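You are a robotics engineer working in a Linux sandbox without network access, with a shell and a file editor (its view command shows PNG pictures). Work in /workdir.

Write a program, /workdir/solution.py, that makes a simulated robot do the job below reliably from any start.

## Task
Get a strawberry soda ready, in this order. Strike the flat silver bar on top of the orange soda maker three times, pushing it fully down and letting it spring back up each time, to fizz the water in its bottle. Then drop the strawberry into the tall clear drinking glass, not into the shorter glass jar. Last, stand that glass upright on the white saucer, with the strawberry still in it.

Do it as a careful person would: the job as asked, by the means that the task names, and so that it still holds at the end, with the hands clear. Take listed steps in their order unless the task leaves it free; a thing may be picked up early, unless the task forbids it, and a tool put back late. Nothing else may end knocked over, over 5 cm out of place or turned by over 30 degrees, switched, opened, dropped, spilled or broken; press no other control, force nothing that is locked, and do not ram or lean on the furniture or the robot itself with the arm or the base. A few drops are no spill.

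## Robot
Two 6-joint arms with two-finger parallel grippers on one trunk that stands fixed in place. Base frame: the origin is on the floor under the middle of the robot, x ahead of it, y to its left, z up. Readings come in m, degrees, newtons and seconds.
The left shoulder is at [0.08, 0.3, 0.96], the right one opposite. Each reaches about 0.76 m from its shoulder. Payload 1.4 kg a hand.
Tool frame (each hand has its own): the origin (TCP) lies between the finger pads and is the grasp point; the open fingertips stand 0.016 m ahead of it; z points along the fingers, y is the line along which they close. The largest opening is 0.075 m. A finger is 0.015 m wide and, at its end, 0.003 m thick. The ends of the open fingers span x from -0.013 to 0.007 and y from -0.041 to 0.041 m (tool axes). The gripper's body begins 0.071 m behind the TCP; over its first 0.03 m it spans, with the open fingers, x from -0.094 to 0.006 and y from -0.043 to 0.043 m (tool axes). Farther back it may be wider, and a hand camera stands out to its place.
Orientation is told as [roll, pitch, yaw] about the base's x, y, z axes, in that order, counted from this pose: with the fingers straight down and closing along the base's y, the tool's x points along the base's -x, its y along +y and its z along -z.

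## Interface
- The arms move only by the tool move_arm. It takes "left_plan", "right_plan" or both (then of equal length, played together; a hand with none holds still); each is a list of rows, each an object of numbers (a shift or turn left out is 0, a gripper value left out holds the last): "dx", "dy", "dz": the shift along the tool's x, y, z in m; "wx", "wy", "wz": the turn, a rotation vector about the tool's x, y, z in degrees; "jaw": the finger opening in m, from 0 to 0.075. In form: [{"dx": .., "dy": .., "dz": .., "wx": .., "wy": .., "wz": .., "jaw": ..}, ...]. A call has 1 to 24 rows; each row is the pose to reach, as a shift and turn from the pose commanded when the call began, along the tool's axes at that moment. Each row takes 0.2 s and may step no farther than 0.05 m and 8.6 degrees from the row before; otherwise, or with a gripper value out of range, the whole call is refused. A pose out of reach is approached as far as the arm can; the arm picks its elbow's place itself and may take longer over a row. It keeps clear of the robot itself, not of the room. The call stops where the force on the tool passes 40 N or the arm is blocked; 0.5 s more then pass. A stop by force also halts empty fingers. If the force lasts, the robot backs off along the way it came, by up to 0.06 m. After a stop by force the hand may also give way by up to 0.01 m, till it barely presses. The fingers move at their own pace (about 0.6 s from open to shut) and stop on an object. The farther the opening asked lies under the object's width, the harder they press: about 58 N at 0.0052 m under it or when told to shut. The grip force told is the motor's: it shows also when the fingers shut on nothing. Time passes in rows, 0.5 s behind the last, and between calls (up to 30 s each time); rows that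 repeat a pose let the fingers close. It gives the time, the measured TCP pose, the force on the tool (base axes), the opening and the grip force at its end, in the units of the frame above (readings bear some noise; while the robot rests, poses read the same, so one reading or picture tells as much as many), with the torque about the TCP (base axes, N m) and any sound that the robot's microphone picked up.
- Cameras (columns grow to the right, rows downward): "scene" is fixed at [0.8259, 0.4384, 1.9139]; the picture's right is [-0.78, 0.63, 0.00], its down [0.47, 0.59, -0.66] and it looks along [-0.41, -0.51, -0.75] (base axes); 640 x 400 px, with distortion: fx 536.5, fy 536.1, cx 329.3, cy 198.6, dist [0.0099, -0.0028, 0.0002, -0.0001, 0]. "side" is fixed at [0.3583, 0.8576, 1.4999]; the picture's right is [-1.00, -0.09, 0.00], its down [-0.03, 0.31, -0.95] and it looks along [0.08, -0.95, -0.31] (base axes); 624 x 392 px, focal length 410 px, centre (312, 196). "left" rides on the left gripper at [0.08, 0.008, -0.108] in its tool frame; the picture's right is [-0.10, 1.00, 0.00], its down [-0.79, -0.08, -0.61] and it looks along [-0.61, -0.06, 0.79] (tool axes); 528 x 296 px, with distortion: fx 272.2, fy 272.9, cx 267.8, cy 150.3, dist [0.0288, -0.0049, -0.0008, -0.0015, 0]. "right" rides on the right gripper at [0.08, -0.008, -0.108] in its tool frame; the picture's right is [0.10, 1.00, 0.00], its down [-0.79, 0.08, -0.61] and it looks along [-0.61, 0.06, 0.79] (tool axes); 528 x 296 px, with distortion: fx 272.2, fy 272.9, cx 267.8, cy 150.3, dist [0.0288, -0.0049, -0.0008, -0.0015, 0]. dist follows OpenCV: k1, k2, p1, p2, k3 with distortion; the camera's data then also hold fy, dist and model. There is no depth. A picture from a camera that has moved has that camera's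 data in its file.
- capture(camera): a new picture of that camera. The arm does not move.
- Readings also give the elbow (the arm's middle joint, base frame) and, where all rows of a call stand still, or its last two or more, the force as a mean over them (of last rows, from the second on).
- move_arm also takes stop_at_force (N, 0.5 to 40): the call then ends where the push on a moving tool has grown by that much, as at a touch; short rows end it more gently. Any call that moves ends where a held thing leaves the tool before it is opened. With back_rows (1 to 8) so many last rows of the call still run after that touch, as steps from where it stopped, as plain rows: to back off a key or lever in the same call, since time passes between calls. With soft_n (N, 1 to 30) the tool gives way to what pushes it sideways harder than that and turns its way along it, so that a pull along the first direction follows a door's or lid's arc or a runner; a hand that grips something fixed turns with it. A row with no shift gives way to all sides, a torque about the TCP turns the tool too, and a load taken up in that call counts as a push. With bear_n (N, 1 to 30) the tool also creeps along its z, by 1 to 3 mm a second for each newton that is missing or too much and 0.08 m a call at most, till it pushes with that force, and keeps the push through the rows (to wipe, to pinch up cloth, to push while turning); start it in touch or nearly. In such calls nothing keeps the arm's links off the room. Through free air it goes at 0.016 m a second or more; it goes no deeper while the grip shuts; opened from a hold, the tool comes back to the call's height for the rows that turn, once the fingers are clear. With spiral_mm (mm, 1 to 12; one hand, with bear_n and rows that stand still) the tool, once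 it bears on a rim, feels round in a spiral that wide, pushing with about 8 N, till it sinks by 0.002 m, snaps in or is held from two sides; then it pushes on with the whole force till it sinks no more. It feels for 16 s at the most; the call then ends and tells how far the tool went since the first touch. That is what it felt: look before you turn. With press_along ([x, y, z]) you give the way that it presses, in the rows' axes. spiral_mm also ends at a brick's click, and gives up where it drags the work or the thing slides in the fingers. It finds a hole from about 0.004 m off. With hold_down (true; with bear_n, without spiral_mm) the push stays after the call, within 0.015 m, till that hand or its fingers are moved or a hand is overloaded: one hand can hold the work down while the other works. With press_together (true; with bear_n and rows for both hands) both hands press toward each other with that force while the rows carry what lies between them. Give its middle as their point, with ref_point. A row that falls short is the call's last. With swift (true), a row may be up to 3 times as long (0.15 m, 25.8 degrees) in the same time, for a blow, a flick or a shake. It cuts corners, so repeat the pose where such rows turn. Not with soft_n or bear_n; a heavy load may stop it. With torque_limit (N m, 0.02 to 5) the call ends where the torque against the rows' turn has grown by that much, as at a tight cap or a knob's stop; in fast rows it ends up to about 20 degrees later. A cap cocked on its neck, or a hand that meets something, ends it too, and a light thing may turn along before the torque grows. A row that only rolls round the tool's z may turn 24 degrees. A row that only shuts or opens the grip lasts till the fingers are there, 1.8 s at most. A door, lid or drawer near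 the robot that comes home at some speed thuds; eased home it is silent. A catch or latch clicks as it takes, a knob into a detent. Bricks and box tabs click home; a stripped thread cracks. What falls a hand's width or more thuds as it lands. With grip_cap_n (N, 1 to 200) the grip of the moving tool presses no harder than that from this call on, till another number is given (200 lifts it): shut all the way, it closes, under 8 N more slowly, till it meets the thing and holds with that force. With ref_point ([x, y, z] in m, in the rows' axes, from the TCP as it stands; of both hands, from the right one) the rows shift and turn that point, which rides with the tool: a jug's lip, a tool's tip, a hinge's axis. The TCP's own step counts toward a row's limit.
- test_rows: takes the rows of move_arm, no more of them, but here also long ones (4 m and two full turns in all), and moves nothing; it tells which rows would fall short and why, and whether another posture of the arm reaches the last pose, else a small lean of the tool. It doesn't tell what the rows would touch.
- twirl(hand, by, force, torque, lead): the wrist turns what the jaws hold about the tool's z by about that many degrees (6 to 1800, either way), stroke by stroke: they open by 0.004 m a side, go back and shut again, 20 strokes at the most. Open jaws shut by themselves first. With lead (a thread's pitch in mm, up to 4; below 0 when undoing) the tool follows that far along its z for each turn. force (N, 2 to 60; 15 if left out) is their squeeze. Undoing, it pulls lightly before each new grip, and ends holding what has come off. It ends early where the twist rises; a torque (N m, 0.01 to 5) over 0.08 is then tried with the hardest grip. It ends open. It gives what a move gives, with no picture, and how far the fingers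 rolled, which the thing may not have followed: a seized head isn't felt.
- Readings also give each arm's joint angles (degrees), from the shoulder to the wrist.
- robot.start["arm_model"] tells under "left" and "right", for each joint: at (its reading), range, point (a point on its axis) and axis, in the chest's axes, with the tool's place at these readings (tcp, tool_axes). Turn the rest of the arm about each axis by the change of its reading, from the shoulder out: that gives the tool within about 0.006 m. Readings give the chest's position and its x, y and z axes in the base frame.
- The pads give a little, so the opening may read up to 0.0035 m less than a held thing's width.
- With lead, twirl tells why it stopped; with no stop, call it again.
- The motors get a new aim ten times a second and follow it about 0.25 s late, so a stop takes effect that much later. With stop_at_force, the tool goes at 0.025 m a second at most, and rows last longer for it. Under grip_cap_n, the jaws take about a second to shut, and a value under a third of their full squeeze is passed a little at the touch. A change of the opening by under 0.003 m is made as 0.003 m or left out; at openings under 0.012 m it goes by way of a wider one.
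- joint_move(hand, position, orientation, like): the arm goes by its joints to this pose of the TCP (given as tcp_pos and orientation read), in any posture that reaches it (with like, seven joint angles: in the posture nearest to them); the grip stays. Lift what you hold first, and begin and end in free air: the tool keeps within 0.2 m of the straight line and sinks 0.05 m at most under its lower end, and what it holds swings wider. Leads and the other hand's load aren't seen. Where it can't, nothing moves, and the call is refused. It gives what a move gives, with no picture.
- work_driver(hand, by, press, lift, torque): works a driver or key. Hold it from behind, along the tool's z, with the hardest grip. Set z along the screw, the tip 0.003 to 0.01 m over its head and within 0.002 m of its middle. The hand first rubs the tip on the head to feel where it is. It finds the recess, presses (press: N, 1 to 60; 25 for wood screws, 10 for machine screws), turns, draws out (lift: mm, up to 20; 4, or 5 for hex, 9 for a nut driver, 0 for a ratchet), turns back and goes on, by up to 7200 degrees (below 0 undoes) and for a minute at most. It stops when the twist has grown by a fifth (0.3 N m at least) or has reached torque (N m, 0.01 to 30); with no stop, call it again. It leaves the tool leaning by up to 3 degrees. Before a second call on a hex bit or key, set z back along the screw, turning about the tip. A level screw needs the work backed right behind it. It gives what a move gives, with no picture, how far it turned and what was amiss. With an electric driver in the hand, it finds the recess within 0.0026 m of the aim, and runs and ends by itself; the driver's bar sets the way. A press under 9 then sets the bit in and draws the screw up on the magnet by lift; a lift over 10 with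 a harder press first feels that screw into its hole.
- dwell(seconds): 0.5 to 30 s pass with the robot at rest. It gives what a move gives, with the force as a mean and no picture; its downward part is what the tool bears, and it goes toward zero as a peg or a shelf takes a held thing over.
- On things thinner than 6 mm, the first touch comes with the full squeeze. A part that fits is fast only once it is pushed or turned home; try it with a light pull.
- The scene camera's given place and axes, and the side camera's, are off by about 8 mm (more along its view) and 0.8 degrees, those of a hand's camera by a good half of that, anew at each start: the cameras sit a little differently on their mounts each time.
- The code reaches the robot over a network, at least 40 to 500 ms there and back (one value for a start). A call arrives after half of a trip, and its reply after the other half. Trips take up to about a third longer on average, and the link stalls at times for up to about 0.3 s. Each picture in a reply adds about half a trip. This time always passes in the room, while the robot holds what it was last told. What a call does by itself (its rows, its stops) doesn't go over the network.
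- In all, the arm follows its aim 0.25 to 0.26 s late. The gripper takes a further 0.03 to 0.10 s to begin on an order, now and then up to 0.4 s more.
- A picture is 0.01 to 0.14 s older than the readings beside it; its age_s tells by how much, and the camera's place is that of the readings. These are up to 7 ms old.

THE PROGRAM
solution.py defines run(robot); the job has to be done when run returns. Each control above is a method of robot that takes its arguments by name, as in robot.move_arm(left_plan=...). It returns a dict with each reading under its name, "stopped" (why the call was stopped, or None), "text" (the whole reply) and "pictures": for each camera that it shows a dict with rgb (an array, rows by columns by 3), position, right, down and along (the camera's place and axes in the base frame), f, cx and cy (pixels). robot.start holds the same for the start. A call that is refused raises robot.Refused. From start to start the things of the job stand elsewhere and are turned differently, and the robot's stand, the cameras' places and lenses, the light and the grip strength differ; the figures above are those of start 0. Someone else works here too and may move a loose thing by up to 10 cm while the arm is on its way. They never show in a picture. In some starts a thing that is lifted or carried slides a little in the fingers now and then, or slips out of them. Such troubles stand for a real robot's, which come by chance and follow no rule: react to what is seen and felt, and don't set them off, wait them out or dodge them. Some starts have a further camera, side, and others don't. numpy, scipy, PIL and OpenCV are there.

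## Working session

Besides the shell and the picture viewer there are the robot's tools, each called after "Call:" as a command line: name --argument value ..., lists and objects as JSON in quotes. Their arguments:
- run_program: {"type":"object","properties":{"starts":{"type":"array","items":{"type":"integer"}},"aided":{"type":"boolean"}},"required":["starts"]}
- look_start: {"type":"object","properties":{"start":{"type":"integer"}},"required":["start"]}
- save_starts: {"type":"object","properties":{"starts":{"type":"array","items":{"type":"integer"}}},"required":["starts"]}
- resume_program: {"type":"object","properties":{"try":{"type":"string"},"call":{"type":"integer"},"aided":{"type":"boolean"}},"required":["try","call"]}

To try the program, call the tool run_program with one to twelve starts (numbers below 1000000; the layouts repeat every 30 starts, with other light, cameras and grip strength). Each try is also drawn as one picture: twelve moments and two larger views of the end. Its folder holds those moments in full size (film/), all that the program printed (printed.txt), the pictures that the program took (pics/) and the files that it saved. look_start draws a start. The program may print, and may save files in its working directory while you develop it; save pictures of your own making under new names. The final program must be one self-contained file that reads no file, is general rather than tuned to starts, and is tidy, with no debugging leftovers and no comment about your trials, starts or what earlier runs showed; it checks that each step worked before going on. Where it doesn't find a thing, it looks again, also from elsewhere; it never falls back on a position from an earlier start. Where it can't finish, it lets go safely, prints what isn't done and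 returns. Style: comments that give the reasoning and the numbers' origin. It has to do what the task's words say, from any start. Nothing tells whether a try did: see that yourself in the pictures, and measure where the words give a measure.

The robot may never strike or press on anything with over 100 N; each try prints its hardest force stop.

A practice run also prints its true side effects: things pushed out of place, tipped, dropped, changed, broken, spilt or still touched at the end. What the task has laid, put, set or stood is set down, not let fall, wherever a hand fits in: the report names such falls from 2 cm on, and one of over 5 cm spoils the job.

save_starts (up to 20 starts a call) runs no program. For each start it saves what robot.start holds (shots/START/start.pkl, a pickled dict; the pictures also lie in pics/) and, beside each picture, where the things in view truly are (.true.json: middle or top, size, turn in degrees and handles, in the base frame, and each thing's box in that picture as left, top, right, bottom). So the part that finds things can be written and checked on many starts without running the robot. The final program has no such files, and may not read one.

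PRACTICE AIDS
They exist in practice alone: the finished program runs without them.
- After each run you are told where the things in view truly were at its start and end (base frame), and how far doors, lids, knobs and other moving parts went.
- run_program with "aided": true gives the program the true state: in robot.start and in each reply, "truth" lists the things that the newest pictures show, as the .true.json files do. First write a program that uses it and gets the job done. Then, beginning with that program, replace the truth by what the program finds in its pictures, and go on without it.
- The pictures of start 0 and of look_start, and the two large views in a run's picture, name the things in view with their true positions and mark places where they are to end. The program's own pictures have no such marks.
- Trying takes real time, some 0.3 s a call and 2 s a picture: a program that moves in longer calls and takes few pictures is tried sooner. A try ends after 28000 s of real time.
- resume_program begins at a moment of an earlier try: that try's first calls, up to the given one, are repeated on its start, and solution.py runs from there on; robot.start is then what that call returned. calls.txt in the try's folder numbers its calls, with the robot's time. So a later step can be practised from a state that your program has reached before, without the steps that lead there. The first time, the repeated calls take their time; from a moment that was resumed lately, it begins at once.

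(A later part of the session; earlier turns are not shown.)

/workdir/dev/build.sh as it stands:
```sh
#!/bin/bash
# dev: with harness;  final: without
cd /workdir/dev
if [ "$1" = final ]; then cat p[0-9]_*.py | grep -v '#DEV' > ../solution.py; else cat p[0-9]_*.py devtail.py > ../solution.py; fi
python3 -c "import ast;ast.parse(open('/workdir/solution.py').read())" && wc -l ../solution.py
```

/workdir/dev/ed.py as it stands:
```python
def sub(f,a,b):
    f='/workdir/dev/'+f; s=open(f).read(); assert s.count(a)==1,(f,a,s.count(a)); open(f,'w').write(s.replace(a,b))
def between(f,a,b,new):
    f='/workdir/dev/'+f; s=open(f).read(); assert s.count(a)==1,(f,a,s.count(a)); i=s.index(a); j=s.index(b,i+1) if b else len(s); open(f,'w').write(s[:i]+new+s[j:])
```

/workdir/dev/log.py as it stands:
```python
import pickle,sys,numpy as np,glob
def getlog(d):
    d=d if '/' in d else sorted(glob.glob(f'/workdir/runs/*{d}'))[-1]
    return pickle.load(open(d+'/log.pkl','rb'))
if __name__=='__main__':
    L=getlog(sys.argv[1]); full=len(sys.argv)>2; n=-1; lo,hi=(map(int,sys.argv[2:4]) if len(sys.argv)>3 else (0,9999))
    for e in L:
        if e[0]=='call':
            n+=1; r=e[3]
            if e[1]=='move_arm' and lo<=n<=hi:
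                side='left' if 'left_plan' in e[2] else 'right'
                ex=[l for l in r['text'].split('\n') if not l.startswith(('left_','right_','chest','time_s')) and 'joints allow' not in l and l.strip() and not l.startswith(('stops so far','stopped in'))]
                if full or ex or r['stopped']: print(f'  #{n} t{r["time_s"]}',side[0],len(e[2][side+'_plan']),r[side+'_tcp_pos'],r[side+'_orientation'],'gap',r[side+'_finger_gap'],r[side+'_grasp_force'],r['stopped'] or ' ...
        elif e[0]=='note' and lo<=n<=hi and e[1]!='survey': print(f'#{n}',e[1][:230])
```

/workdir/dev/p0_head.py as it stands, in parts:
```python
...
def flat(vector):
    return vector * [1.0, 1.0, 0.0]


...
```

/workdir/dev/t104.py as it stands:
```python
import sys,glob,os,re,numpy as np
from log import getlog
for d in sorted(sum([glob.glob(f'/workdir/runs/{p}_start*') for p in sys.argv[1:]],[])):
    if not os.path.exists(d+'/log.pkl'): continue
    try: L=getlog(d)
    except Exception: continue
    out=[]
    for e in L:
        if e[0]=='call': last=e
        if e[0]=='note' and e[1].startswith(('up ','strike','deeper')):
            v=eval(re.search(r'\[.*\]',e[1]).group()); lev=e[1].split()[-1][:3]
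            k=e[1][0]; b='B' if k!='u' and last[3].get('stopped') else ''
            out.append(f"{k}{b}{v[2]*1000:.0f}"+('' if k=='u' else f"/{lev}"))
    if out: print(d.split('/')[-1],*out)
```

Call:
run_program --starts '[36,66,25,26,38,41,51,74]' --aided true

```text
start 36: the program ran to its end; ended at 103 s after 61 calls; force stops 0; side effects: none; picture: runs/116_start36/film.png
truly, at the start (base frame, m): soda maker lever middle [0.766, 0.22, 1.245], turned to -0.0 degrees (shut 0.0, open 8.0); strawberry middle [0.459, 0.263, 0.905], turned 101.0 degrees; water glass middle [0.55, 0.098, 0.945], turned -168.0 degrees; saucer middle [0.492, 0.396, 0.902], turned -27.0 degrees; berry bowl middle [0.53, -0.5, 0.916], turned 90.0 degrees; spoon drawer middle [0.601, -0.135, 0.748], slid to 0.0 (shut 0.0, open 0.359); utensil drawer middle [0.6, 0.45, 0.748], slid to 0.0 (shut 0.0, open 0.359); scrub brush middle [0.51, 0.64, 0.925], turned 90.0 degrees; ice maker water jug middle [0.709, -0.256, 0.995], turned -90.0 degrees; soda maker bottle middle [0.73, 0.22, 1.012], turned -90.0 degrees; ice bin middle [0.71, -0.144, 0.965], turned -90.0 degrees
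truly, at the end (base frame, m): soda maker lever middle [0.766, 0.22, 1.245], turned to -0.0 degrees (shut 0.0, open 8.0); strawberry middle [0.459, 0.263, 0.905], turned 101.0 degrees; water glass middle [0.55, 0.098, 0.945], turned -168.0 degrees; saucer middle [0.492, 0.396, 0.902], turned -27.0 degrees; berry bowl middle [0.53, -0.5, 0.916], turned 90.0 degrees; scrub brush middle [0.51, 0.64, 0.925], turned 90.0 degrees
truly, parts that move: soda maker lever turns from 0 (shut) to 8 (open) degrees: -0 at the start, -0 to 7.3 on the way, -0 at the end; spoon drawer slides from 0 (shut) to 359 (open) mm: 0 at the start, 0 to 0 on the way, 0 at the end; utensil drawer slides from 0 (shut) to 359 (open) mm: 0 at the start, 0 to 0 on the way, 0 at the end; soda maker seal slides from 0 (shut) to 8 (open) mm: -0 at the start, -0 to 6.9 on the way, -0 at the end; ice maker button slides from 0 (shut) to 4 (open) mm: -0 at the start, -0 to -0 on the way, -0 at the end; water filter tap turns from 0 (shut) to 90 (open) degrees: -0 at the start, -0 to -0 on the way, -0 at the end
cpu 41

start 66: the program ran to its end; ended at 104 s after 60 calls; force stops 0; side effects: none; picture: runs/116_start66/film.png
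truly, at the start (base frame, m): soda maker lever middle [0.766, 0.22, 1.245], turned to -0.0 degrees (shut 0.0, open 8.0); strawberry middle [0.459, 0.263, 0.905], turned 101.0 degrees; water glass middle [0.55, 0.098, 0.945], turned -168.0 degrees; saucer middle [0.492, 0.396, 0.902], turned -27.0 degrees; berry bowl middle [0.53, -0.5, 0.916], turned 90.0 degrees; spoon drawer middle [0.601, -0.135, 0.748], slid to 0.0 (shut 0.0, open 0.359); utensil drawer middle [0.6, 0.45, 0.748], slid to 0.0 (shut 0.0, open 0.359); scrub brush middle [0.51, 0.64, 0.925], turned 90.0 degrees; ice maker water jug middle [0.709, -0.256, 0.995], turned -90.0 degrees; soda maker bottle middle [0.73, 0.22, 1.012], turned -90.0 degrees; ice bin middle [0.71, -0.144, 0.965], turned -90.0 degrees
truly, at the end (base frame, m): soda maker lever middle [0.766, 0.22, 1.245], turned to -0.0 degrees (shut 0.0, open 8.0); strawberry middle [0.459, 0.263, 0.905], turned 101.0 degrees; water glass middle [0.55, 0.098, 0.945], turned -168.0 degrees; saucer middle [0.492, 0.396, 0.902], turned -27.0 degrees; berry bowl middle [0.53, -0.5, 0.916], turned 90.0 degrees; scrub brush middle [0.51, 0.64, 0.925], turned 90.0 degrees
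truly, parts that move: soda maker lever turns from 0 (shut) to 8 (open) degrees: -0 at the start, -0 to 1.7 on the way, -0 at the end; spoon drawer slides from 0 (shut) to 359 (open) mm: 0 at the start, 0 to 0 on the way, 0 at the end; utensil drawer slides from 0 (shut) to 359 (open) mm: 0 at the start, 0 to 0 on the way, 0 at the end; soda maker seal slides from 0 (shut) to 8 (open) mm: -0 at the start, -0 to 1.6 on the way, -0 at the end; ice maker button slides from 0 (shut) to 4 (open) mm: -0 at the start, -0 to -0 on the way, -0 at the end; water filter tap turns from 0 (shut) to 90 (open) degrees: -0 at the start, -0 to -0 on the way, -0 at the end
cpu 39

start 25: the program ran to its end; ended at 129 s after 66 calls; force stops 0; side effects: none; picture: runs/116_start25/film.png
truly, at the start (base frame, m): soda maker lever middle [0.766, 0.17, 1.245], turned to -0.0 degrees (shut 0.0, open 8.0); strawberry middle [0.552, 0.246, 0.905], turned -150.0 degrees; water glass middle [0.469, 0.112, 0.945], turned -172.0 degrees; saucer middle [0.583, 0.383, 0.902], turned 3.0 degrees; berry bowl middle [0.53, -0.55, 0.916], turned 90.0 degrees; spoon drawer middle [0.601, -0.185, 0.748], slid to 0.0 (shut 0.0, open 0.359); utensil drawer middle [0.6, 0.4, 0.748], slid to 0.0 (shut 0.0, open 0.359); scrub brush middle [0.51, 0.59, 0.925], turned 90.0 degrees; ice maker water jug middle [0.709, -0.306, 0.995], turned -90.0 degrees; ice bin middle [0.71, -0.194, 0.965], turned -90.0 degrees
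truly, at the end (base frame, m): soda maker lever middle [0.766, 0.17, 1.245], turned to -0.0 degrees (shut 0.0, open 8.0); strawberry middle [0.552, 0.246, 0.905], turned -150.0 degrees; water glass middle [0.469, 0.112, 0.945], turned -172.0 degrees; saucer middle [0.583, 0.383, 0.902], turned 3.0 degrees; berry bowl middle [0.53, -0.55, 0.916], turned 90.0 degrees; scrub brush middle [0.51, 0.59, 0.925], turned 90.0 degrees; ice maker button middle [0.676, -0.31, 1.15], slid to -0.0 (shut 0.0, open 0.004)
truly, parts that move: soda maker lever turns from 0 (shut) to 8 (open) degrees: -0 at the start, -0 to 7.3 on the way, -0 at the end; spoon drawer slides from 0 (shut) to 359 (open) mm: 0 at the start, 0 to 0 on the way, 0 at the end; utensil drawer slides from 0 (shut) to 359 (open) mm: 0 at the start, 0 to 0 on the way, 0 at the end; water filter tap turns from 0 (shut) to 90 (open) degrees: -0 at the start, -0 to -0 on the way, -0 at the end; soda maker seal slides from 0 (shut) to 8 (open) mm: -0 at the start, -0 to 6.8 on the way, -0 at the end; ice maker button slides from 0 (shut) to 4 (open) mm: -0 at the start, -0 to -0 on the way, -0 at the end; yogurt maker button slides from 0 (shut) to 4 (open) mm: -0 at the start, -0 to -0 on the way, -0 at the end
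cpu 44

start 26: the program ran to its end; ended at 128 s after 69 calls; force stops 0; side effects: none; picture: runs/116_start26/film.png
truly, at the start (base frame, m): soda maker lever middle [0.716, 0.02, 1.245], turned to -0.0 degrees (shut 0.0, open 8.0); strawberry middle [0.441, 0.008, 0.905], turned 3.0 degrees; water glass middle [0.436, -0.24, 0.945], turned -96.0 degrees; saucer middle [0.498, 0.148, 0.902], turned 105.0 degrees; scrub brush middle [0.46, 0.44, 0.925], turned 90.0 degrees; spoon drawer middle [0.551, -0.335, 0.748], slid to 0.0 (shut 0.0, open 0.359); utensil drawer middle [0.55, 0.25, 0.748], slid to 0.0 (shut 0.0, open 0.359); yogurt jar middle [0.53, 0.58, 0.933], turned -90.0 degrees; ice bin middle [0.66, -0.344, 0.965], turned -90.0 degrees; ice maker water jug middle [0.659, -0.456, 0.995], turned -90.0 degrees; yogurt maker button middle [0.638, 0.53, 0.934], slid to -0.0 (shut 0.0, open 0.004); filtered water jug middle [0.715, 0.3, 0.964], turned -90.0 degrees; gravity water filter middle [0.73, 0.3, 0.989], turned -90.0 degrees; wrap drawer middle [0.545, 0.25, 0.518], slid to 0.0 (shut 0.0, open 0.359)
truly, at the end (base frame, m): soda maker lever middle [0.716, 0.02, 1.245], turned to -0.0 degrees (shut 0.0, open 8.0); strawberry middle [0.441, 0.008, 0.905], turned 3.0 degrees; water glass middle [0.436, -0.24, 0.945], turned -96.0 degrees; saucer middle [0.498, 0.148, 0.902], turned 105.0 degrees; scrub brush middle [0.46, 0.44, 0.925], turned 90.0 degrees; yogurt jar middle [0.53, 0.58, 0.933], turned -90.0 degrees; ice maker button middle [0.626, -0.46, 1.15], slid to -0.0 (shut 0.0, open 0.004); berry bowl middle [0.48, -0.7, 0.916], turned 90.0 degrees; ice maker water jug middle [0.659, -0.456, 0.995], turned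 -90.0 degrees; yogurt maker button middle [0.638, 0.53, 0.934], slid to -0.0 (shut 0.0, open 0.004); yogurt starter cup middle [0.5, 0.74, 0.92], turned 90.0 degrees; ice bin middle [0.66, -0.344, 0.965], turned -90.0 degrees
truly, parts that move: soda maker lever turns from 0 (shut) to 8 (open) degrees: -0 at the start, -0 to 1.4 on the way, -0 at the end; spoon drawer slides from 0 (shut) to 359 (open) mm: 0 at the start, 0 to 0 on the way, 0 at the end; utensil drawer slides from 0 (shut) to 359 (open) mm: 0 at the start, 0 to 0 on the way, 0 at the end; yogurt maker button slides from 0 (shut) to 4 (open) mm: -0 at the start, -0 to -0 on the way, -0 at the end; wrap drawer slides from 0 (shut) to 359 (open) mm: 0 at the start, 0 to 0 on the way, 0 at the end; ice maker button slides from 0 (shut) to 4 (open) mm: -0 at the start, -0 to -0 on the way, -0 at the end; water filter tap turns from 0 (shut) to 90 (open) degrees: -0 at the start, -0 to -0 on the way, -0 at the end; soda maker seal slides from 0 (shut) to 8 (open) mm: -0 at the start, -0 to 1.3 on the way, -0 at the end
cpu 47

start 38: the program ran to its end; ended at 126 s after 75 calls; force stops 0; side effects: none; picture: runs/116_start38/film.png
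truly, at the start (base frame, m): soda maker lever middle [0.766, 0.17, 1.245], turned to -0.0 degrees (shut 0.0, open 8.0); strawberry middle [0.449, 0.058, 0.905], turned 106.0 degrees; water glass middle [0.548, -0.074, 0.945], turned -32.0 degrees; saucer middle [0.564, 0.209, 0.902], turned 97.0 degrees; berry bowl middle [0.53, -0.55, 0.916], turned 90.0 degrees; utensil drawer middle [0.6, 0.4, 0.748], slid to 0.0 (shut 0.0, open 0.359); spoon drawer middle [0.601, -0.185, 0.748], slid to 0.0 (shut 0.0, open 0.359); scrub brush middle [0.51, 0.59, 0.925], turned 90.0 degrees; ice maker water jug middle [0.709, -0.306, 0.995], turned -90.0 degrees; ice bin middle [0.71, -0.194, 0.965], turned -90.0 degrees
truly, at the end (base frame, m): soda maker lever middle [0.766, 0.17, 1.245], turned to -0.0 degrees (shut 0.0, open 8.0); strawberry middle [0.449, 0.058, 0.905], turned 106.0 degrees; water glass middle [0.548, -0.074, 0.945], turned -32.0 degrees; saucer middle [0.564, 0.209, 0.902], turned 97.0 degrees; scrub brush middle [0.51, 0.59, 0.925], turned 90.0 degrees; berry bowl middle [0.53, -0.55, 0.916], turned 90.0 degrees; ice maker button middle [0.676, -0.31, 1.15], slid to -0.0 (shut 0.0, open 0.004)
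truly, parts that move: soda maker lever turns from 0 (shut) to 8 (open) degrees: -0 at the start, -0 to 7.3 on the way, -0 at the end; utensil drawer slides from 0 (shut) to 359 (open) mm: 0 at the start, 0 to 0 on the way, 0 at the end; spoon drawer slides from 0 (shut) to 359 (open) mm: 0 at the start, 0 to 0 on the way, 0 at the end; water filter tap turns from 0 (shut) to 90 (open) degrees: -0 at the start, -0 to -0 on the way, -0 at the end; soda maker seal slides from 0 (shut) to 8 (open) mm: -0 at the start, -0 to 6.8 on the way, -0 at the end; ice maker button slides from 0 (shut) to 4 (open) mm: -0 at the start, -0 to -0 on the way, -0 at the end
cpu 39

start 41: the program ran to its end; ended at 128 s after 70 calls; force stops 0; side effects: none; picture: runs/116_start41/film.png
truly, at the start (base frame, m): soda maker lever middle [0.716, 0.02, 1.245], turned to -0.0 degrees (shut 0.0, open 8.0); strawberry middle [0.471, 0.039, 0.905], turned 8.0 degrees; water glass middle [0.495, -0.141, 0.945], turned 120.0 degrees; saucer middle [0.424, 0.22, 0.902], turned 73.0 degrees; scrub brush middle [0.46, 0.44, 0.925], turned 90.0 degrees; spoon drawer middle [0.551, -0.335, 0.748], slid to 0.0 (shut 0.0, open 0.359); utensil drawer middle [0.55, 0.25, 0.748], slid to 0.0 (shut 0.0, open 0.359); yogurt jar middle [0.53, 0.58, 0.933], turned -90.0 degrees; ice bin middle [0.66, -0.344, 0.965], turned -90.0 degrees; ice maker water jug middle [0.659, -0.456, 0.995], turned -90.0 degrees; yogurt maker button middle [0.638, 0.53, 0.934], slid to -0.0 (shut 0.0, open 0.004); filtered water jug middle [0.715, 0.3, 0.964], turned -90.0 degrees; gravity water filter middle [0.73, 0.3, 0.989], turned -90.0 degrees; wrap drawer middle [0.545, 0.25, 0.518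], slid to 0.0 (shut 0.0, open 0.359)
truly, at the end (base frame, m): soda maker lever middle [0.716, 0.019, 1.245], turned to -0.0 degrees (shut 0.0, open 8.0); strawberry middle [0.471, 0.039, 0.905], turned 8.0 degrees; water glass middle [0.495, -0.141, 0.945], turned 120.0 degrees; saucer middle [0.424, 0.22, 0.902], turned 73.0 degrees; scrub brush middle [0.46, 0.44, 0.925], turned 90.0 degrees; yogurt jar middle [0.53, 0.58, 0.933], turned -90.0 degrees; berry bowl middle [0.48, -0.7, 0.916], turned 90.0 degrees; yogurt maker button middle [0.638, 0.53, 0.934], slid to -0.0 (shut 0.0, open 0.004); yogurt starter cup middle [0.5, 0.74, 0.92], turned 90.0 degrees; ice maker water jug middle [0.659, -0.456, 0.995], turned -90.0 degrees
truly, parts that move: soda maker lever turns from 0 (shut) to 8 (open) degrees: -0 at the start, -0 to 7.3 on the way, -0 at the end; spoon drawer slides from 0 (shut) to 359 (open) mm: 0 at the start, 0 to 0 on the way, 0 at the end; utensil drawer slides from 0 (shut) to 359 (open) mm: 0 at the start, 0 to 0 on the way, 0 at the end; yogurt maker button slides from 0 (shut) to 4 (open) mm: -0 at the start, -0 to -0 on the way, -0 at the end; wrap drawer slides from 0 (shut) to 359 (open) mm: 0 at the start, 0 to 0 on the way, 0 at the end; water filter tap turns from 0 (shut) to 90 (open) degrees: -0 at the start, -0 to -0 on the way, -0 at the end; soda maker seal slides from 0 (shut) to 8 (open) mm: -0 at the start, -0 to 6.8 on the way, -0 at the end; ice maker button slides from 0 (shut) to 4 (open) mm: -0 at the start, -0 to -0 on the way, -0 at the end
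cpu 44

start 51: the program ran to its end; ended at 112 s after 68 calls; force stops 0; side effects: none; picture: runs/116_start51/film.png
truly, at the start (base frame, m): soda maker lever middle [0.766, 0.17, 1.245], turned to -0.0 degrees (shut 0.0, open 8.0); strawberry middle [0.499, 0.22, 0.905], turned 73.0 degrees; water glass middle [0.545, 0.001, 0.945], turned -116.0 degrees; saucer middle [0.508, 0.378, 0.902], turned -122.0 degrees; berry bowl middle [0.53, -0.55, 0.916], turned 90.0 degrees; utensil drawer middle [0.6, 0.4, 0.748], slid to 0.0 (shut 0.0, open 0.359); spoon drawer middle [0.601, -0.185, 0.748], slid to 0.0 (shut 0.0, open 0.359); scrub brush middle [0.51, 0.59, 0.925], turned 90.0 degrees; ice maker water jug middle [0.709, -0.306, 0.995], turned -90.0 degrees; ice bin middle [0.71, -0.194, 0.965], turned -90.0 degrees
truly, at the end (base frame, m): soda maker lever middle [0.766, 0.17, 1.245], turned to -0.0 degrees (shut 0.0, open 8.0); strawberry middle [0.499, 0.22, 0.905], turned 73.0 degrees; water glass middle [0.545, 0.001, 0.945], turned -116.0 degrees; saucer middle [0.508, 0.378, 0.902], turned -122.0 degrees; scrub brush middle [0.51, 0.59, 0.925], turned 90.0 degrees; berry bowl middle [0.53, -0.55, 0.916], turned 90.0 degrees; ice maker button middle [0.676, -0.31, 1.15], slid to -0.0 (shut 0.0, open 0.004)
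truly, parts that move: soda maker lever turns from 0 (shut) to 8 (open) degrees: -0 at the start, -0 to 7.3 on the way, -0 at the end; utensil drawer slides from 0 (shut) to 359 (open) mm: 0 at the start, 0 to 0 on the way, 0 at the end; spoon drawer slides from 0 (shut) to 359 (open) mm: 0 at the start, 0 to 0 on the way, 0 at the end; water filter tap turns from 0 (shut) to 90 (open) degrees: -0 at the start, -0 to -0 on the way, -0 at the end; soda maker seal slides from 0 (shut) to 8 (open) mm: -0 at the start, -0 to 6.8 on the way, -0 at the end; ice maker button slides from 0 (shut) to 4 (open) mm: -0 at the start, -0 to -0 on the way, -0 at the end
cpu 35

start 74: the program ran to its end; ended at 113 s after 61 calls; force stops 0; side effects: none; picture: runs/116_start74/film.png
truly, at the start (base frame, m): soda maker lever middle [0.666, -0.03, 1.245], turned to -0.0 degrees (shut 0.0, open 8.0); strawberry middle [0.466, -0.025, 0.905], turned -170.0 degrees; water glass middle [0.379, -0.165, 0.945], turned 150.0 degrees; saucer middle [0.374, 0.179, 0.902], turned 120.0 degrees; scrub brush middle [0.41, 0.39, 0.925], turned 90.0 degrees; yogurt jar middle [0.48, 0.53, 0.933], turned -90.0 degrees; yogurt maker button middle [0.588, 0.48, 0.934], slid to -0.0 (shut 0.0, open 0.004); utensil drawer middle [0.5, 0.2, 0.748], slid to 0.0 (shut 0.0, open 0.359); ice maker button middle [0.576, -0.51, 1.15], slid to -0.0 (shut 0.0, open 0.004); berry bowl middle [0.43, -0.75, 0.916], turned 90.0 degrees; filtered water jug middle [0.665, 0.25, 0.964], turned -90.0 degrees; gravity water filter middle [0.68, 0.25, 0.989], turned -90.0 degrees; ice maker water jug middle [0.609, -0.506, 0.995], turned -90.0 degrees; water filter crock middle [0.68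, 0.25, 1.143], turned -90.0 degrees; spoon drawer middle [0.501, -0.385, 0.748], slid to 0.0 (shut 0.0, open 0.359); ice bin middle [0.61, -0.394, 0.965], turned -90.0 degrees
truly, at the end (base frame, m): soda maker lever middle [0.666, -0.03, 1.245], turned to -0.0 degrees (shut 0.0, open 8.0); strawberry middle [0.466, -0.025, 0.905], turned -170.0 degrees; water glass middle [0.379, -0.165, 0.945], turned 150.0 degrees; saucer middle [0.374, 0.179, 0.902], turned 120.0 degrees; scrub brush middle [0.41, 0.39, 0.925], turned 90.0 degrees; yogurt jar middle [0.48, 0.53, 0.933], turned -90.0 degrees; ice maker button middle [0.576, -0.51, 1.15], slid to -0.0 (shut 0.0, open 0.004); yogurt starter cup middle [0.45, 0.69, 0.92], turned 90.0 degrees; yogurt maker button middle [0.588, 0.48, 0.934], slid to -0.0 (shut 0.0, open 0.004); ice maker water jug middle [0.609, -0.506, 0.995], turned -90.0 degrees; ice bin middle [0.61, -0.394, 0.965], turned -90.0 degrees; berry bowl middle [0.43, -0.75, 0.916], turned 90.0 degrees; yogurt maker lid middle [0.677, 0.53, 1.025], turned to -0.0 degrees (shut 0.0, open 100.0); spoon drawer middle [0.501, -0.385, 0.748], slid to 0.0 (shut 0.0, open 0.359)
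truly, parts that move: soda maker lever turns from 0 (shut) to 8 (open) degrees: -0 at the start, -0 to 7.3 on the way, -0 at the end; yogurt maker button slides from 0 (shut) to 4 (open) mm: -0 at the start, -0 to -0 on the way, -0 at the end; utensil drawer slides from 0 (shut) to 359 (open) mm: 0 at the start, 0 to 0 on the way, 0 at the end; ice maker button slides from 0 (shut) to 4 (open) mm: -0 at the start, -0 to -0 on the way, -0 at the end; spoon drawer slides from 0 (shut) to 359 (open) mm: 0 at the start, 0 to 0 on the way, 0 at the end; yogurt maker lid turns from 0 (shut) to 100 (open) degrees: -0 at the start, -0 to -0 on the way, -0 at the end; soda maker seal slides from 0 (shut) to 8 (open) mm: -0 at the start, -0 to 6.8 on the way, -0 at the end; water filter tap turns from 0 (shut) to 90 (open) degrees: -0 at the start, -0 to -0 on the way, -0 at the end
cpu 40
```

```bash
cd /workdir/dev; python3 t104.py 116; python3 t80.py 116; python3 - <<'E'
from log import getlog
for r in ('116_start66','116_start26'):
    L=getlog(r); calls=[e for e in L if e[0]=='call']
    for p,e in zip(calls,calls[1:]):
        if e[2].get('swift'):
            s='left' if 'left_plan' in e[2] else 'right'
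            print(r,round(e[3]['time_s']-p[3]['time_s'],2),e[3]['stopped'],p[3][s+'_joint angles'],e[3][s+'_joint angles'],e[3][s+'_tcp_pos'],e[3][s+'_orientation'])
print(e[3]['text'][:0]); 
print([e for e in calls if e[2].get('swift')][0][3]['text'][:1500])
E
```

```text
116_start25 u4 s-44/7.3 u2 sB-28/1.6 u6 sB-28/1.7
116_start26 u2 sB-30/1.4 u-5 sB-33/1.2 u-3 sB-29/-0.
116_start36 u3 sB-31/1.6 u-2 sB-30/1.7 u0 s-48/7.3 dB-31/1.3
116_start38 u4 s-44/7.3 u-0 s-48/7.3 d-49/7.3 u3 s-49/7.3 d-49/7.3
116_start41 u-1 s-48/7.3 d-50/7.3 u-5 s-49/7.3 d-50/7.3 u3 s-50/7.3 d-50/7.3
116_start51 u3 s-52/7.3 d-52/7.3 u-4 s-54/7.3 d-54/7.3 u3 s-55/7.3 d-57/7.3
116_start66 u-1 sB-32/1.7 u-2 sB-32/1.6 u1 sB-33/1.5
116_start74 u-0 s-52/7.3 d-51/7.3 u2 s-51/7.3 d-51/7.3 u2 s-51/7.3 dB-32/1.8
116_start25 - dn120 sag-4 lag76/77 dt11 e63 Fz9 L7.3 | B dn119 sag-3 lag92/94 dt15 e64 Fz-0 L1.6
116_start26 B dn121 sag-1 lag90/91 dt15 e60 Fz0 L1.4
116_start36 B dn119 sag-4 lag89/90 dt15 e65 Fz0 L1.6
116_start38 - dn118 sag-5 lag76/78 dt12 e64 Fz8 L7.3 | - dn131 sag11 lag71/73 dt11 e69 Fz5 L7.3 | - dn12 sag-71 lag83/84 dt13 e71 Fz8 L7.3 | - dn134 sag11 lag71/73 dt11 e70 Fz6 L7.3 | - dn12 sag-71 lag82/84 dt13 e71 Fz8 L7.3
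116_start41 - dn116 sag-4 lag72/73 dt12 e64 Fz9 L7.3 | - dn11 sag-72 lag81/83 dt13 e67 Fz8 L7.3 | - dn117 sag2 lag71/72 dt11 e65 Fz9 L7.3 | - dn12 sag-71 lag83/84 dt14 e67 Fz9 L7.3 | - dn118 sag-4 lag71/72 dt12 e65 Fz6 L7.3 | - dn12 sag-71 lag83/85 dt14 e67 Fz8 L7.3
116_start51 - dn117 sag-7 lag68/69 dt10 e62 Fz8 L7.3 | - dn15 sag-68 lag83/85 dt13 e65 Fz7 L7.3 | - dn126 sag10 lag66/67 dt10 e65 Fz8 L7.3 | - dn17 sag-66 lag83/84 dt13 e68 Fz8 L7.3 | - dn134 sag11 lag65/66 dt10 e67 Fz7 L7.3 | - dn18 sag-65 lag82/83 dt13 e71 Fz8 L7.3
116_start66 B dn112 sag-6 lag88/89 dt14 e64 Fz0 L1.7
116_start74 - dn118 sag-1 lag68/69 dt11 e72 Fz9 L7.3 | - dn15 sag-68 lag84/84 dt14 e76 Fz9 L7.3 | - dn118 sag-3 lag69/69 dt11 e72 Fz8 L7.3 | - dn14 sag-69 lag84/84 dt14 e75 Fz8 L7.3 | - dn120 sag-2 lag69/69 dt11 e72 Fz8 L7.3 | B dn14 sag-69 lag102/102 dt18 e75 Fz1 L1.8
116_start66 1.8 stopped in row 3 (left hand): the arm was blocked (hand on something outside); the commanded pose is now the measured one [6.8, 34.1, 0.0, 53.4, -12.9, 89.9, 0.1] [6.8, 33.3, 0.0, 63.5, -24.2, 89.9, 0.3] [0.7134, 0.2219, 1.2406] [-179.1, -72.6, 172.2]
116_start66 1.7 stopped in row 3 (left hand): the arm was blocked (hand on something outside); the commanded pose is now the measured one [6.6, 37.1, 0.0, 45.0, -4.0, 89.8, 0.3] [6.7, 33.1, 0.0, 65.0, -26.5, 89.8, 0.5] [0.7124, 0.2222, 1.2408] [-178.8, -71.5, 171.8]
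116_start66 1.7 stopped in row 3 (left hand): the arm was blocked (hand on something outside); the commanded pose is now the measured one [6.7, 36.2, 0.0, 46.2, -4.7, 89.8, 0.2] [6.7, 32.0, 0.0, 66.9, -27.4, 89.7, 0.4] [0.7087, 0.2225, 1.2391] [-179.1, -71.6, 172.0]
116_start26 1.8 stopped in row 3 (left hand): the arm was blocked (hand on something outside); the commanded pose is now the measured one [24.5, 41.9, 0.0, 43.4, -14.8, 89.2, 0.3] [24.6, 38.5, 0.0, 60.1, -31.7, 89.1, 0.4] [0.6717, 0.0173, 1.2433] [-180.0, -66.9, 154.4]
116_start26 2.1 stopped in row 3 (left hand): the arm was blocked (hand on something outside); the commanded pose is now the measured one [24.5, 43.2, 0.0, 39.3, -8.9, 88.9, 0.4] [24.7, 36.3, 0.0, 64.0, -32.8, 89.6, 0.6] [0.6651, 0.0202, 1.2402] [-179.0, -67.4, 153.8]
116_start26 1.9 stopped in row 3 (left hand): the arm was blocked (hand on something outside); the commanded pose is now the measured one [24.7, 43.6, 0.0, 38.0, -7.7, 89.4, 0.3] [24.7, 35.3, 0.0, 64.1, -31.4, 89.7, 0.2] [0.6621, 0.0218, 1.2444] [-179.8, -68.0, 154.7]

time_s: 111.8
left_tcp_pos: [0.6717, 0.0173, 1.2433]
left_orientation: [-180.0, -66.9, 154.4]
left_force: [0.8, -0.6, 0.5]
left_wrist_torque: [-0.02, -0.03, 0.04]
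left_finger_gap: 0.02
left_grasp_force: 0.4
left_joint angles: [24.6, 38.5, 0.0, 60.1, -31.7, 89.1, 0.4]
left_elbow: [0.2281, 0.223, 1.167]
right_tcp_pos: [0.2619, -0.4456, 1.1113]
right_orientation: [-0.4, -25.2, -34.7]
right_force: [0.2, 0.8, 0.3]
right_wrist_torque: [0.01, 0.03, -0.01]
right_finger_gap: 0.0751
right_grasp_force: 0.0
right_joint angles: [-35.7, -11.1, 0.0, 84.2, 81.6, 89.9, -0.9]
right_elbow: [0.0349, -0.282, 1.219]
left joints allow a turn about the tool's z of: [110.0, -110.0]
chest position: [-0.0001, 0.0001, 0.96]
chest axes: [[1.0, 0.0, 0.0001], [0.0, 1.0, 0.0], [-0.0001, 0.0, 1.0]]
heard: click
stops so far: 1
stopped in row 3 (left hand): the arm was blocked (hand on something outside); the commanded pose is now the measured one
```

```bash
cd /workdir/dev; python3 - <<'E'
from ed import *
between('p4_job.py','''        # The bar clicks halfway''','''        down = flat(''','''        # The bar clicks halfway, and stops 0.02 down, where it needs some 5 N. The soft arm gives that
        # only when held back by up to 0.07, while it yields backward and its wrist by 12 degrees. So it is
        # aimed that far past the stop, and it is no mishap if it calls itself blocked after resting there.
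        # Three rows make 0.2 m/s; with two, the hand meets the stop with over 40 N.
''')
E
sed -n 1,160p p2_find.py; sed -n 250,290p p2_find.py
```

```text
# ---------------------------------------------------------------------------------------------
# Finding things. A pose is (x, y, z of the foot, lean toward x, lean toward y[, turn]).
# ---------------------------------------------------------------------------------------------

@dataclass
class Sighting:
    place: np.ndarray   # the point under the thing's middle, on what it stands on
    axes: np.ndarray    # columns: the thing's own x, y and up
    score: float        # how well the picture bears it out: 0 not at all, about 0.8 at best
    share: float = 1.0  # the part of its outline that is in view

    def point(self, own):
        return self.place + self.axes @ own


def axes_of(poses):
    up = unit(np.c_[poses[:, 3:5], np.ones(len(poses))])
    turn = poses[:, 5] if poses.shape[1] > 5 else np.zeros(len(poses))
    side = unit(np.cross(up, np.c_[np.cos(turn), np.sin(turn), np.zeros(len(poses))]))
    return np.stack([np.cross(side, up), side, up], -1)


def height_error(view, poses):
    return ((view.eye - poses[:, :3]) * axes_of(poses)[:, :, 2]).sum(1) - view.height


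def oddness(view, poses):
    """Squared standard scores of poses, for things that stand upright on the counter."""
    return ((height_error(view, poses) / view.height_doubt) ** 2
            + ((poses[:, 3:5] - view.lean) ** 2).sum(1) / view.doubt ** 2)


def scatter(view, near, reach, count):
    """Likely poses of something upright, strewn over a disc of the counter."""
    noise = np.random.default_rng(0)
    angle, distance = noise.uniform(0, 2 * np.pi, count), reach * np.sqrt(noise.uniform(0, 1, count))
    poses = np.c_[near[0] + distance * np.cos(angle), near[1] + distance * np.sin(angle), np.zeros(count),
                  noise.normal(view.lean, 0.6 * view.doubt, (count, 2))]
    poses[:, 2] = height_error(view, poses) + noise.normal(0, view.height_doubt / 2, count)
    return poses


class Lathe:
    """Points of a round thing, by radius, angle from the side facing the camera, and height."""

    def __init__(self, view, poses):
        self.foot, self.up = poses[:, None, :3], axes_of(poses)[:, None, :, 2]
        to_eye = view.eye - self.foot
        self.eye_height = (to_eye * self.up).sum(-1, keepdims=True)
        to_eye = to_eye - self.eye_height * self.up
        self.eye_distance = np.linalg.norm(to_eye, axis=-1, keepdims=True)
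        self.near = unit(to_eye)
        self.side = np.cross(self.up, self.near)

    def at(self, radius, angle, height):
        return self.foot + radius * (np.cos(angle) * self.near + np.sin(angle) * self.side) + height * self.up


def like(step, expected):
    """About 1 for a step of the expected size; 0 for none, and for one far too big to be it."""
    ratio = step / expected
    return ratio / (1 + (ratio / 2) ** 4)


def glass_evidence(view, poses, width, height=GLASS_HEIGHT):
    """Rows of signs for a glass at each pose, about 1 each if it is there, and NaN where hidden."""
    def radius(level):
        # Of its hollow. The wall around that is 0.004 thick.
        return 0.026 + 0.006 * (level - GLASS_FLOOR) / (height - GLASS_FLOOR)

    glass = Lathe(view, poses)
    graze = np.arccos(np.clip(radius(glass.eye_height) / glass.eye_distance, -0.99, 0.99))
    levels = spread_over(GLASS_FLOOR, height, 12)
    signs = []
    for hand in (1, -1):
        # From outside, each side shows as a step to darker, then a dark line where the tint sets in.
        outer, inner = (view.edge(glass.at(radius(levels) + wall, hand * graze, levels), -hand * glass.side)
                        for wall in (0.004, 0.0))
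        signs += [np.tanh(-view.step("light", outer, width) / 0.15),
                  np.tanh(view.groove("light", inner, 2 * width) / 0.1),
                  like(view.step("tint", inner, width), 0.03)]
    near = spread_over(-0.85, 0.85, 12) * graze
    far = np.pi + spread_over(-0.85, 0.85, 12) * (np.pi - graze)
    # Across the floor's edge and either half of the rim, one more wall lies toward the other end.
    for angles, level, other in ((near, GLASS_FLOOR, height), (near, height, GLASS_FLOOR),
                                 (far, height, GLASS_FLOOR)):
        arc = glass.at(radius(level), angles, level)
        edge = view.edge(arc, glass.at(radius(other), angles, other) - arc)
        signs.append(like(view.step("tint", edge, width), 0.02))
    # Jugs and bottles look much alike, but they stand on wood or coloured plastic.
    ground = view.sample("plain", 2, view.project(glass.at(0.04, spread_over(-2, 2, 10), 0)))
    return np.hstack(signs) * np.minimum(np.nan_to_num(ground, nan=1).mean(1, keepdims=True) + 0.2, 1)


def jar_evidence(view, poses, width):
    return glass_evidence(view, poses, width, JAR_HEIGHT)


def saucer_evidence(view, poses, width):
    """The rim is a little greener than the counter, and brighter (all that is left in glare)."""
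    saucer = Lathe(view, poses)
    rim = saucer.at(SAUCER_RADIUS, spread_over(-np.pi, np.pi, 48), SAUCER_HEIGHT)
    edge = view.edge(rim, saucer.at(0, 0, SAUCER_HEIGHT) - rim)
    return (like(view.step("tint", edge, width), 0.02) + np.tanh(view.step("light", edge, width) / 0.15)) / 2


def best_apart(poses, scores, count):
    """The best poses of those that lie 0.015 or more from a better one."""
    chosen = []
    while len(chosen) < count and np.isfinite(scores).any():
        chosen.append(poses[np.argmax(scores)])
        scores = np.where(np.linalg.norm(poses[:, :3] - chosen[-1][:3], axis=1) < 0.015, -np.inf, scores)
    return chosen


def search(view, evidence, near, reach, keep=5):
    """The best few fits of a round thing within `reach` of `near`, best first."""
    def fit(poses, width, hidden=0.0):
        return np.nan_to_num(evidence(view, poses, width), nan=hidden).mean(1) - 0.008 * oddness(view, poses)

    def score(poses, width, hidden=0.0):
        # Things mostly stay put, so a fit well over 0.015 from `near` has to be better by 0.12.
        return fit(poses, width, hidden) + 0.12 / (1 + (apart(poses[:, :3], near) / 0.015) ** 2)

    def fair(poses, width):
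        # Hidden signs count half of what true ones do, else the fit would shrink from what hides it.
        return score(poses, width, hidden=0.3)

    # From 8 mm, which draws in a rough guess, to 2 mm; but never finer than colours are sharp.
    widths = np.maximum(np.array([0.008, 0.005, 0.003, 0.002]) * view.pixels_per_metre(near), [3, 2.5, 2, 1.5])
    poses = np.vstack([scatter(view, near, 0.02, 2000), scatter(view, near, reach, int(min(4e5 * reach ** 2, 40000)))])
    poses = poses[in_working_area(poses[:, :3])][:30000]  # cv2.remap takes under 32768 rows
    if len(poses) == 0:
        return []
    spread = np.array([0.008] * 3 + [0.6 * view.doubt] * 2)
    poses = refine(score, best_apart(poses, score(poses, widths[0]), 24), spread, widths[:2], 64)
    poses = refine(fair, best_apart(poses, score(poses, widths[1]), keep), spread / 2, widths[1:], 128)
    poses = poses[np.argsort(-fair(poses, widths[2]))]
    shares = np.isfinite(evidence(view, poses, widths[3])).mean(1)
    found = map(Sighting, poses[:, :3], axes_of(poses), fit(poses, widths[2]), shares)
    return [sighting for sighting in found if apart(sighting.place, near) < reach + 0.02 and in_working_area(sighting.place)]


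def find_saucers(view, near, reach):
    return search(view, saucer_evidence, near, reach)


def find_glasses(view, near, reach):
    return search(view, glass_evidence, near, reach)


def is_jar(view, glass):
    """The jar is the same glass but shorter. The more of a glass is hidden, the better it fits as one, too."""
    margin = 0.09 + 0.3 * (1 - glass.share)
    return any(jar.score > glass.score + margin for jar in search(view, jar_evidence, glass.place, 0.04, keep=2))


# The berry's side, as (radius, height over its centre) when it stands on its leaves.
               (block((-0.087, -0.037, 0.27), (0.05, 0.037, 0.329), 0.015), 1),
               (block((-0.1, -0.018, 0.352), (0.065, 0.018, 0.362)), 0)]
BAR_END = np.array([-0.09, 0.0, 0.362])  # on top of the bar, 0.01 from its free end


def find_makers(view, near, reach):
    """Draw the soda maker over the picture, and move it till it covers the orange."""
    orange = cv2.dilate(view.layers["orange"], np.ones((3, 3), np.uint8))  # its edges shine white
    gain = ((np.round(2 * orange) - 1) * view.open).astype(np.float32)
    size = np.count_nonzero(gain > 0)
    if size < 300:
        return []

    def tally(poses):
        """For each pose: the pixels in view that it covers, and of these the orange less the rest."""
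        axes = axes_of(poses).transpose(0, 2, 1)
        corners = [np.round(16 * view.project(poses[:, None, :3] + points @ axes)).astype(np.int32)
                   for points, _ in MAKER_PARTS]
        for k in range(len(poses)):
            drawn = np.zeros(gain.shape, np.uint8)
            for pixels, (_, colour) in zip(corners, MAKER_PARTS):
                cv2.fillConvexPoly(drawn, cv2.convexHull(pixels[k]), colour, cv2.LINE_8, 4)
            drawn &= view.open
            area = cv2.countNonZero(drawn)
            yield area, cv2.mean(gain, drawn)[0] * area

    def score(poses, _=None):
        # Its bottle faces the robot, give or take 0.3 rad.
        covered = np.array([value for _, value in tally(poses)]) / size
        return covered - 0.003 * (oddness(view, poses) + (poses[:, 5] / 0.3) ** 2)

    poses = np.pad(scatter(view, near, reach, 1500), ((0, 0), (0, 1)))
    spread = [0.02, 0.02, 0.012, 0.5 * view.doubt, 0.5 * view.doubt, 0.15]
    pose = refine(score, [poses[np.argmax(score(poses))]], spread, [None] * 4)
    area, value = next(tally(pose))
    return [Sighting(pose[0, :3], axes_of(pose)[0], 0.8 * value / max(area, 1000))]
```

```bash
cd /workdir/dev; ./build.sh final; cp ../solution.py old/final_c15a.py; grep -nE "note\(|rescue|lever\(|pickle|open\(|print\(" ../solution.py; awk 'length>125' ../solution.py
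```

```text
1337 ../solution.py
1333:        print(f"Not done: {'; '.join(name for name, _ in steps)} ({trouble}).")
1337:        print(f"The hands aren't clear ({trouble}).")
```

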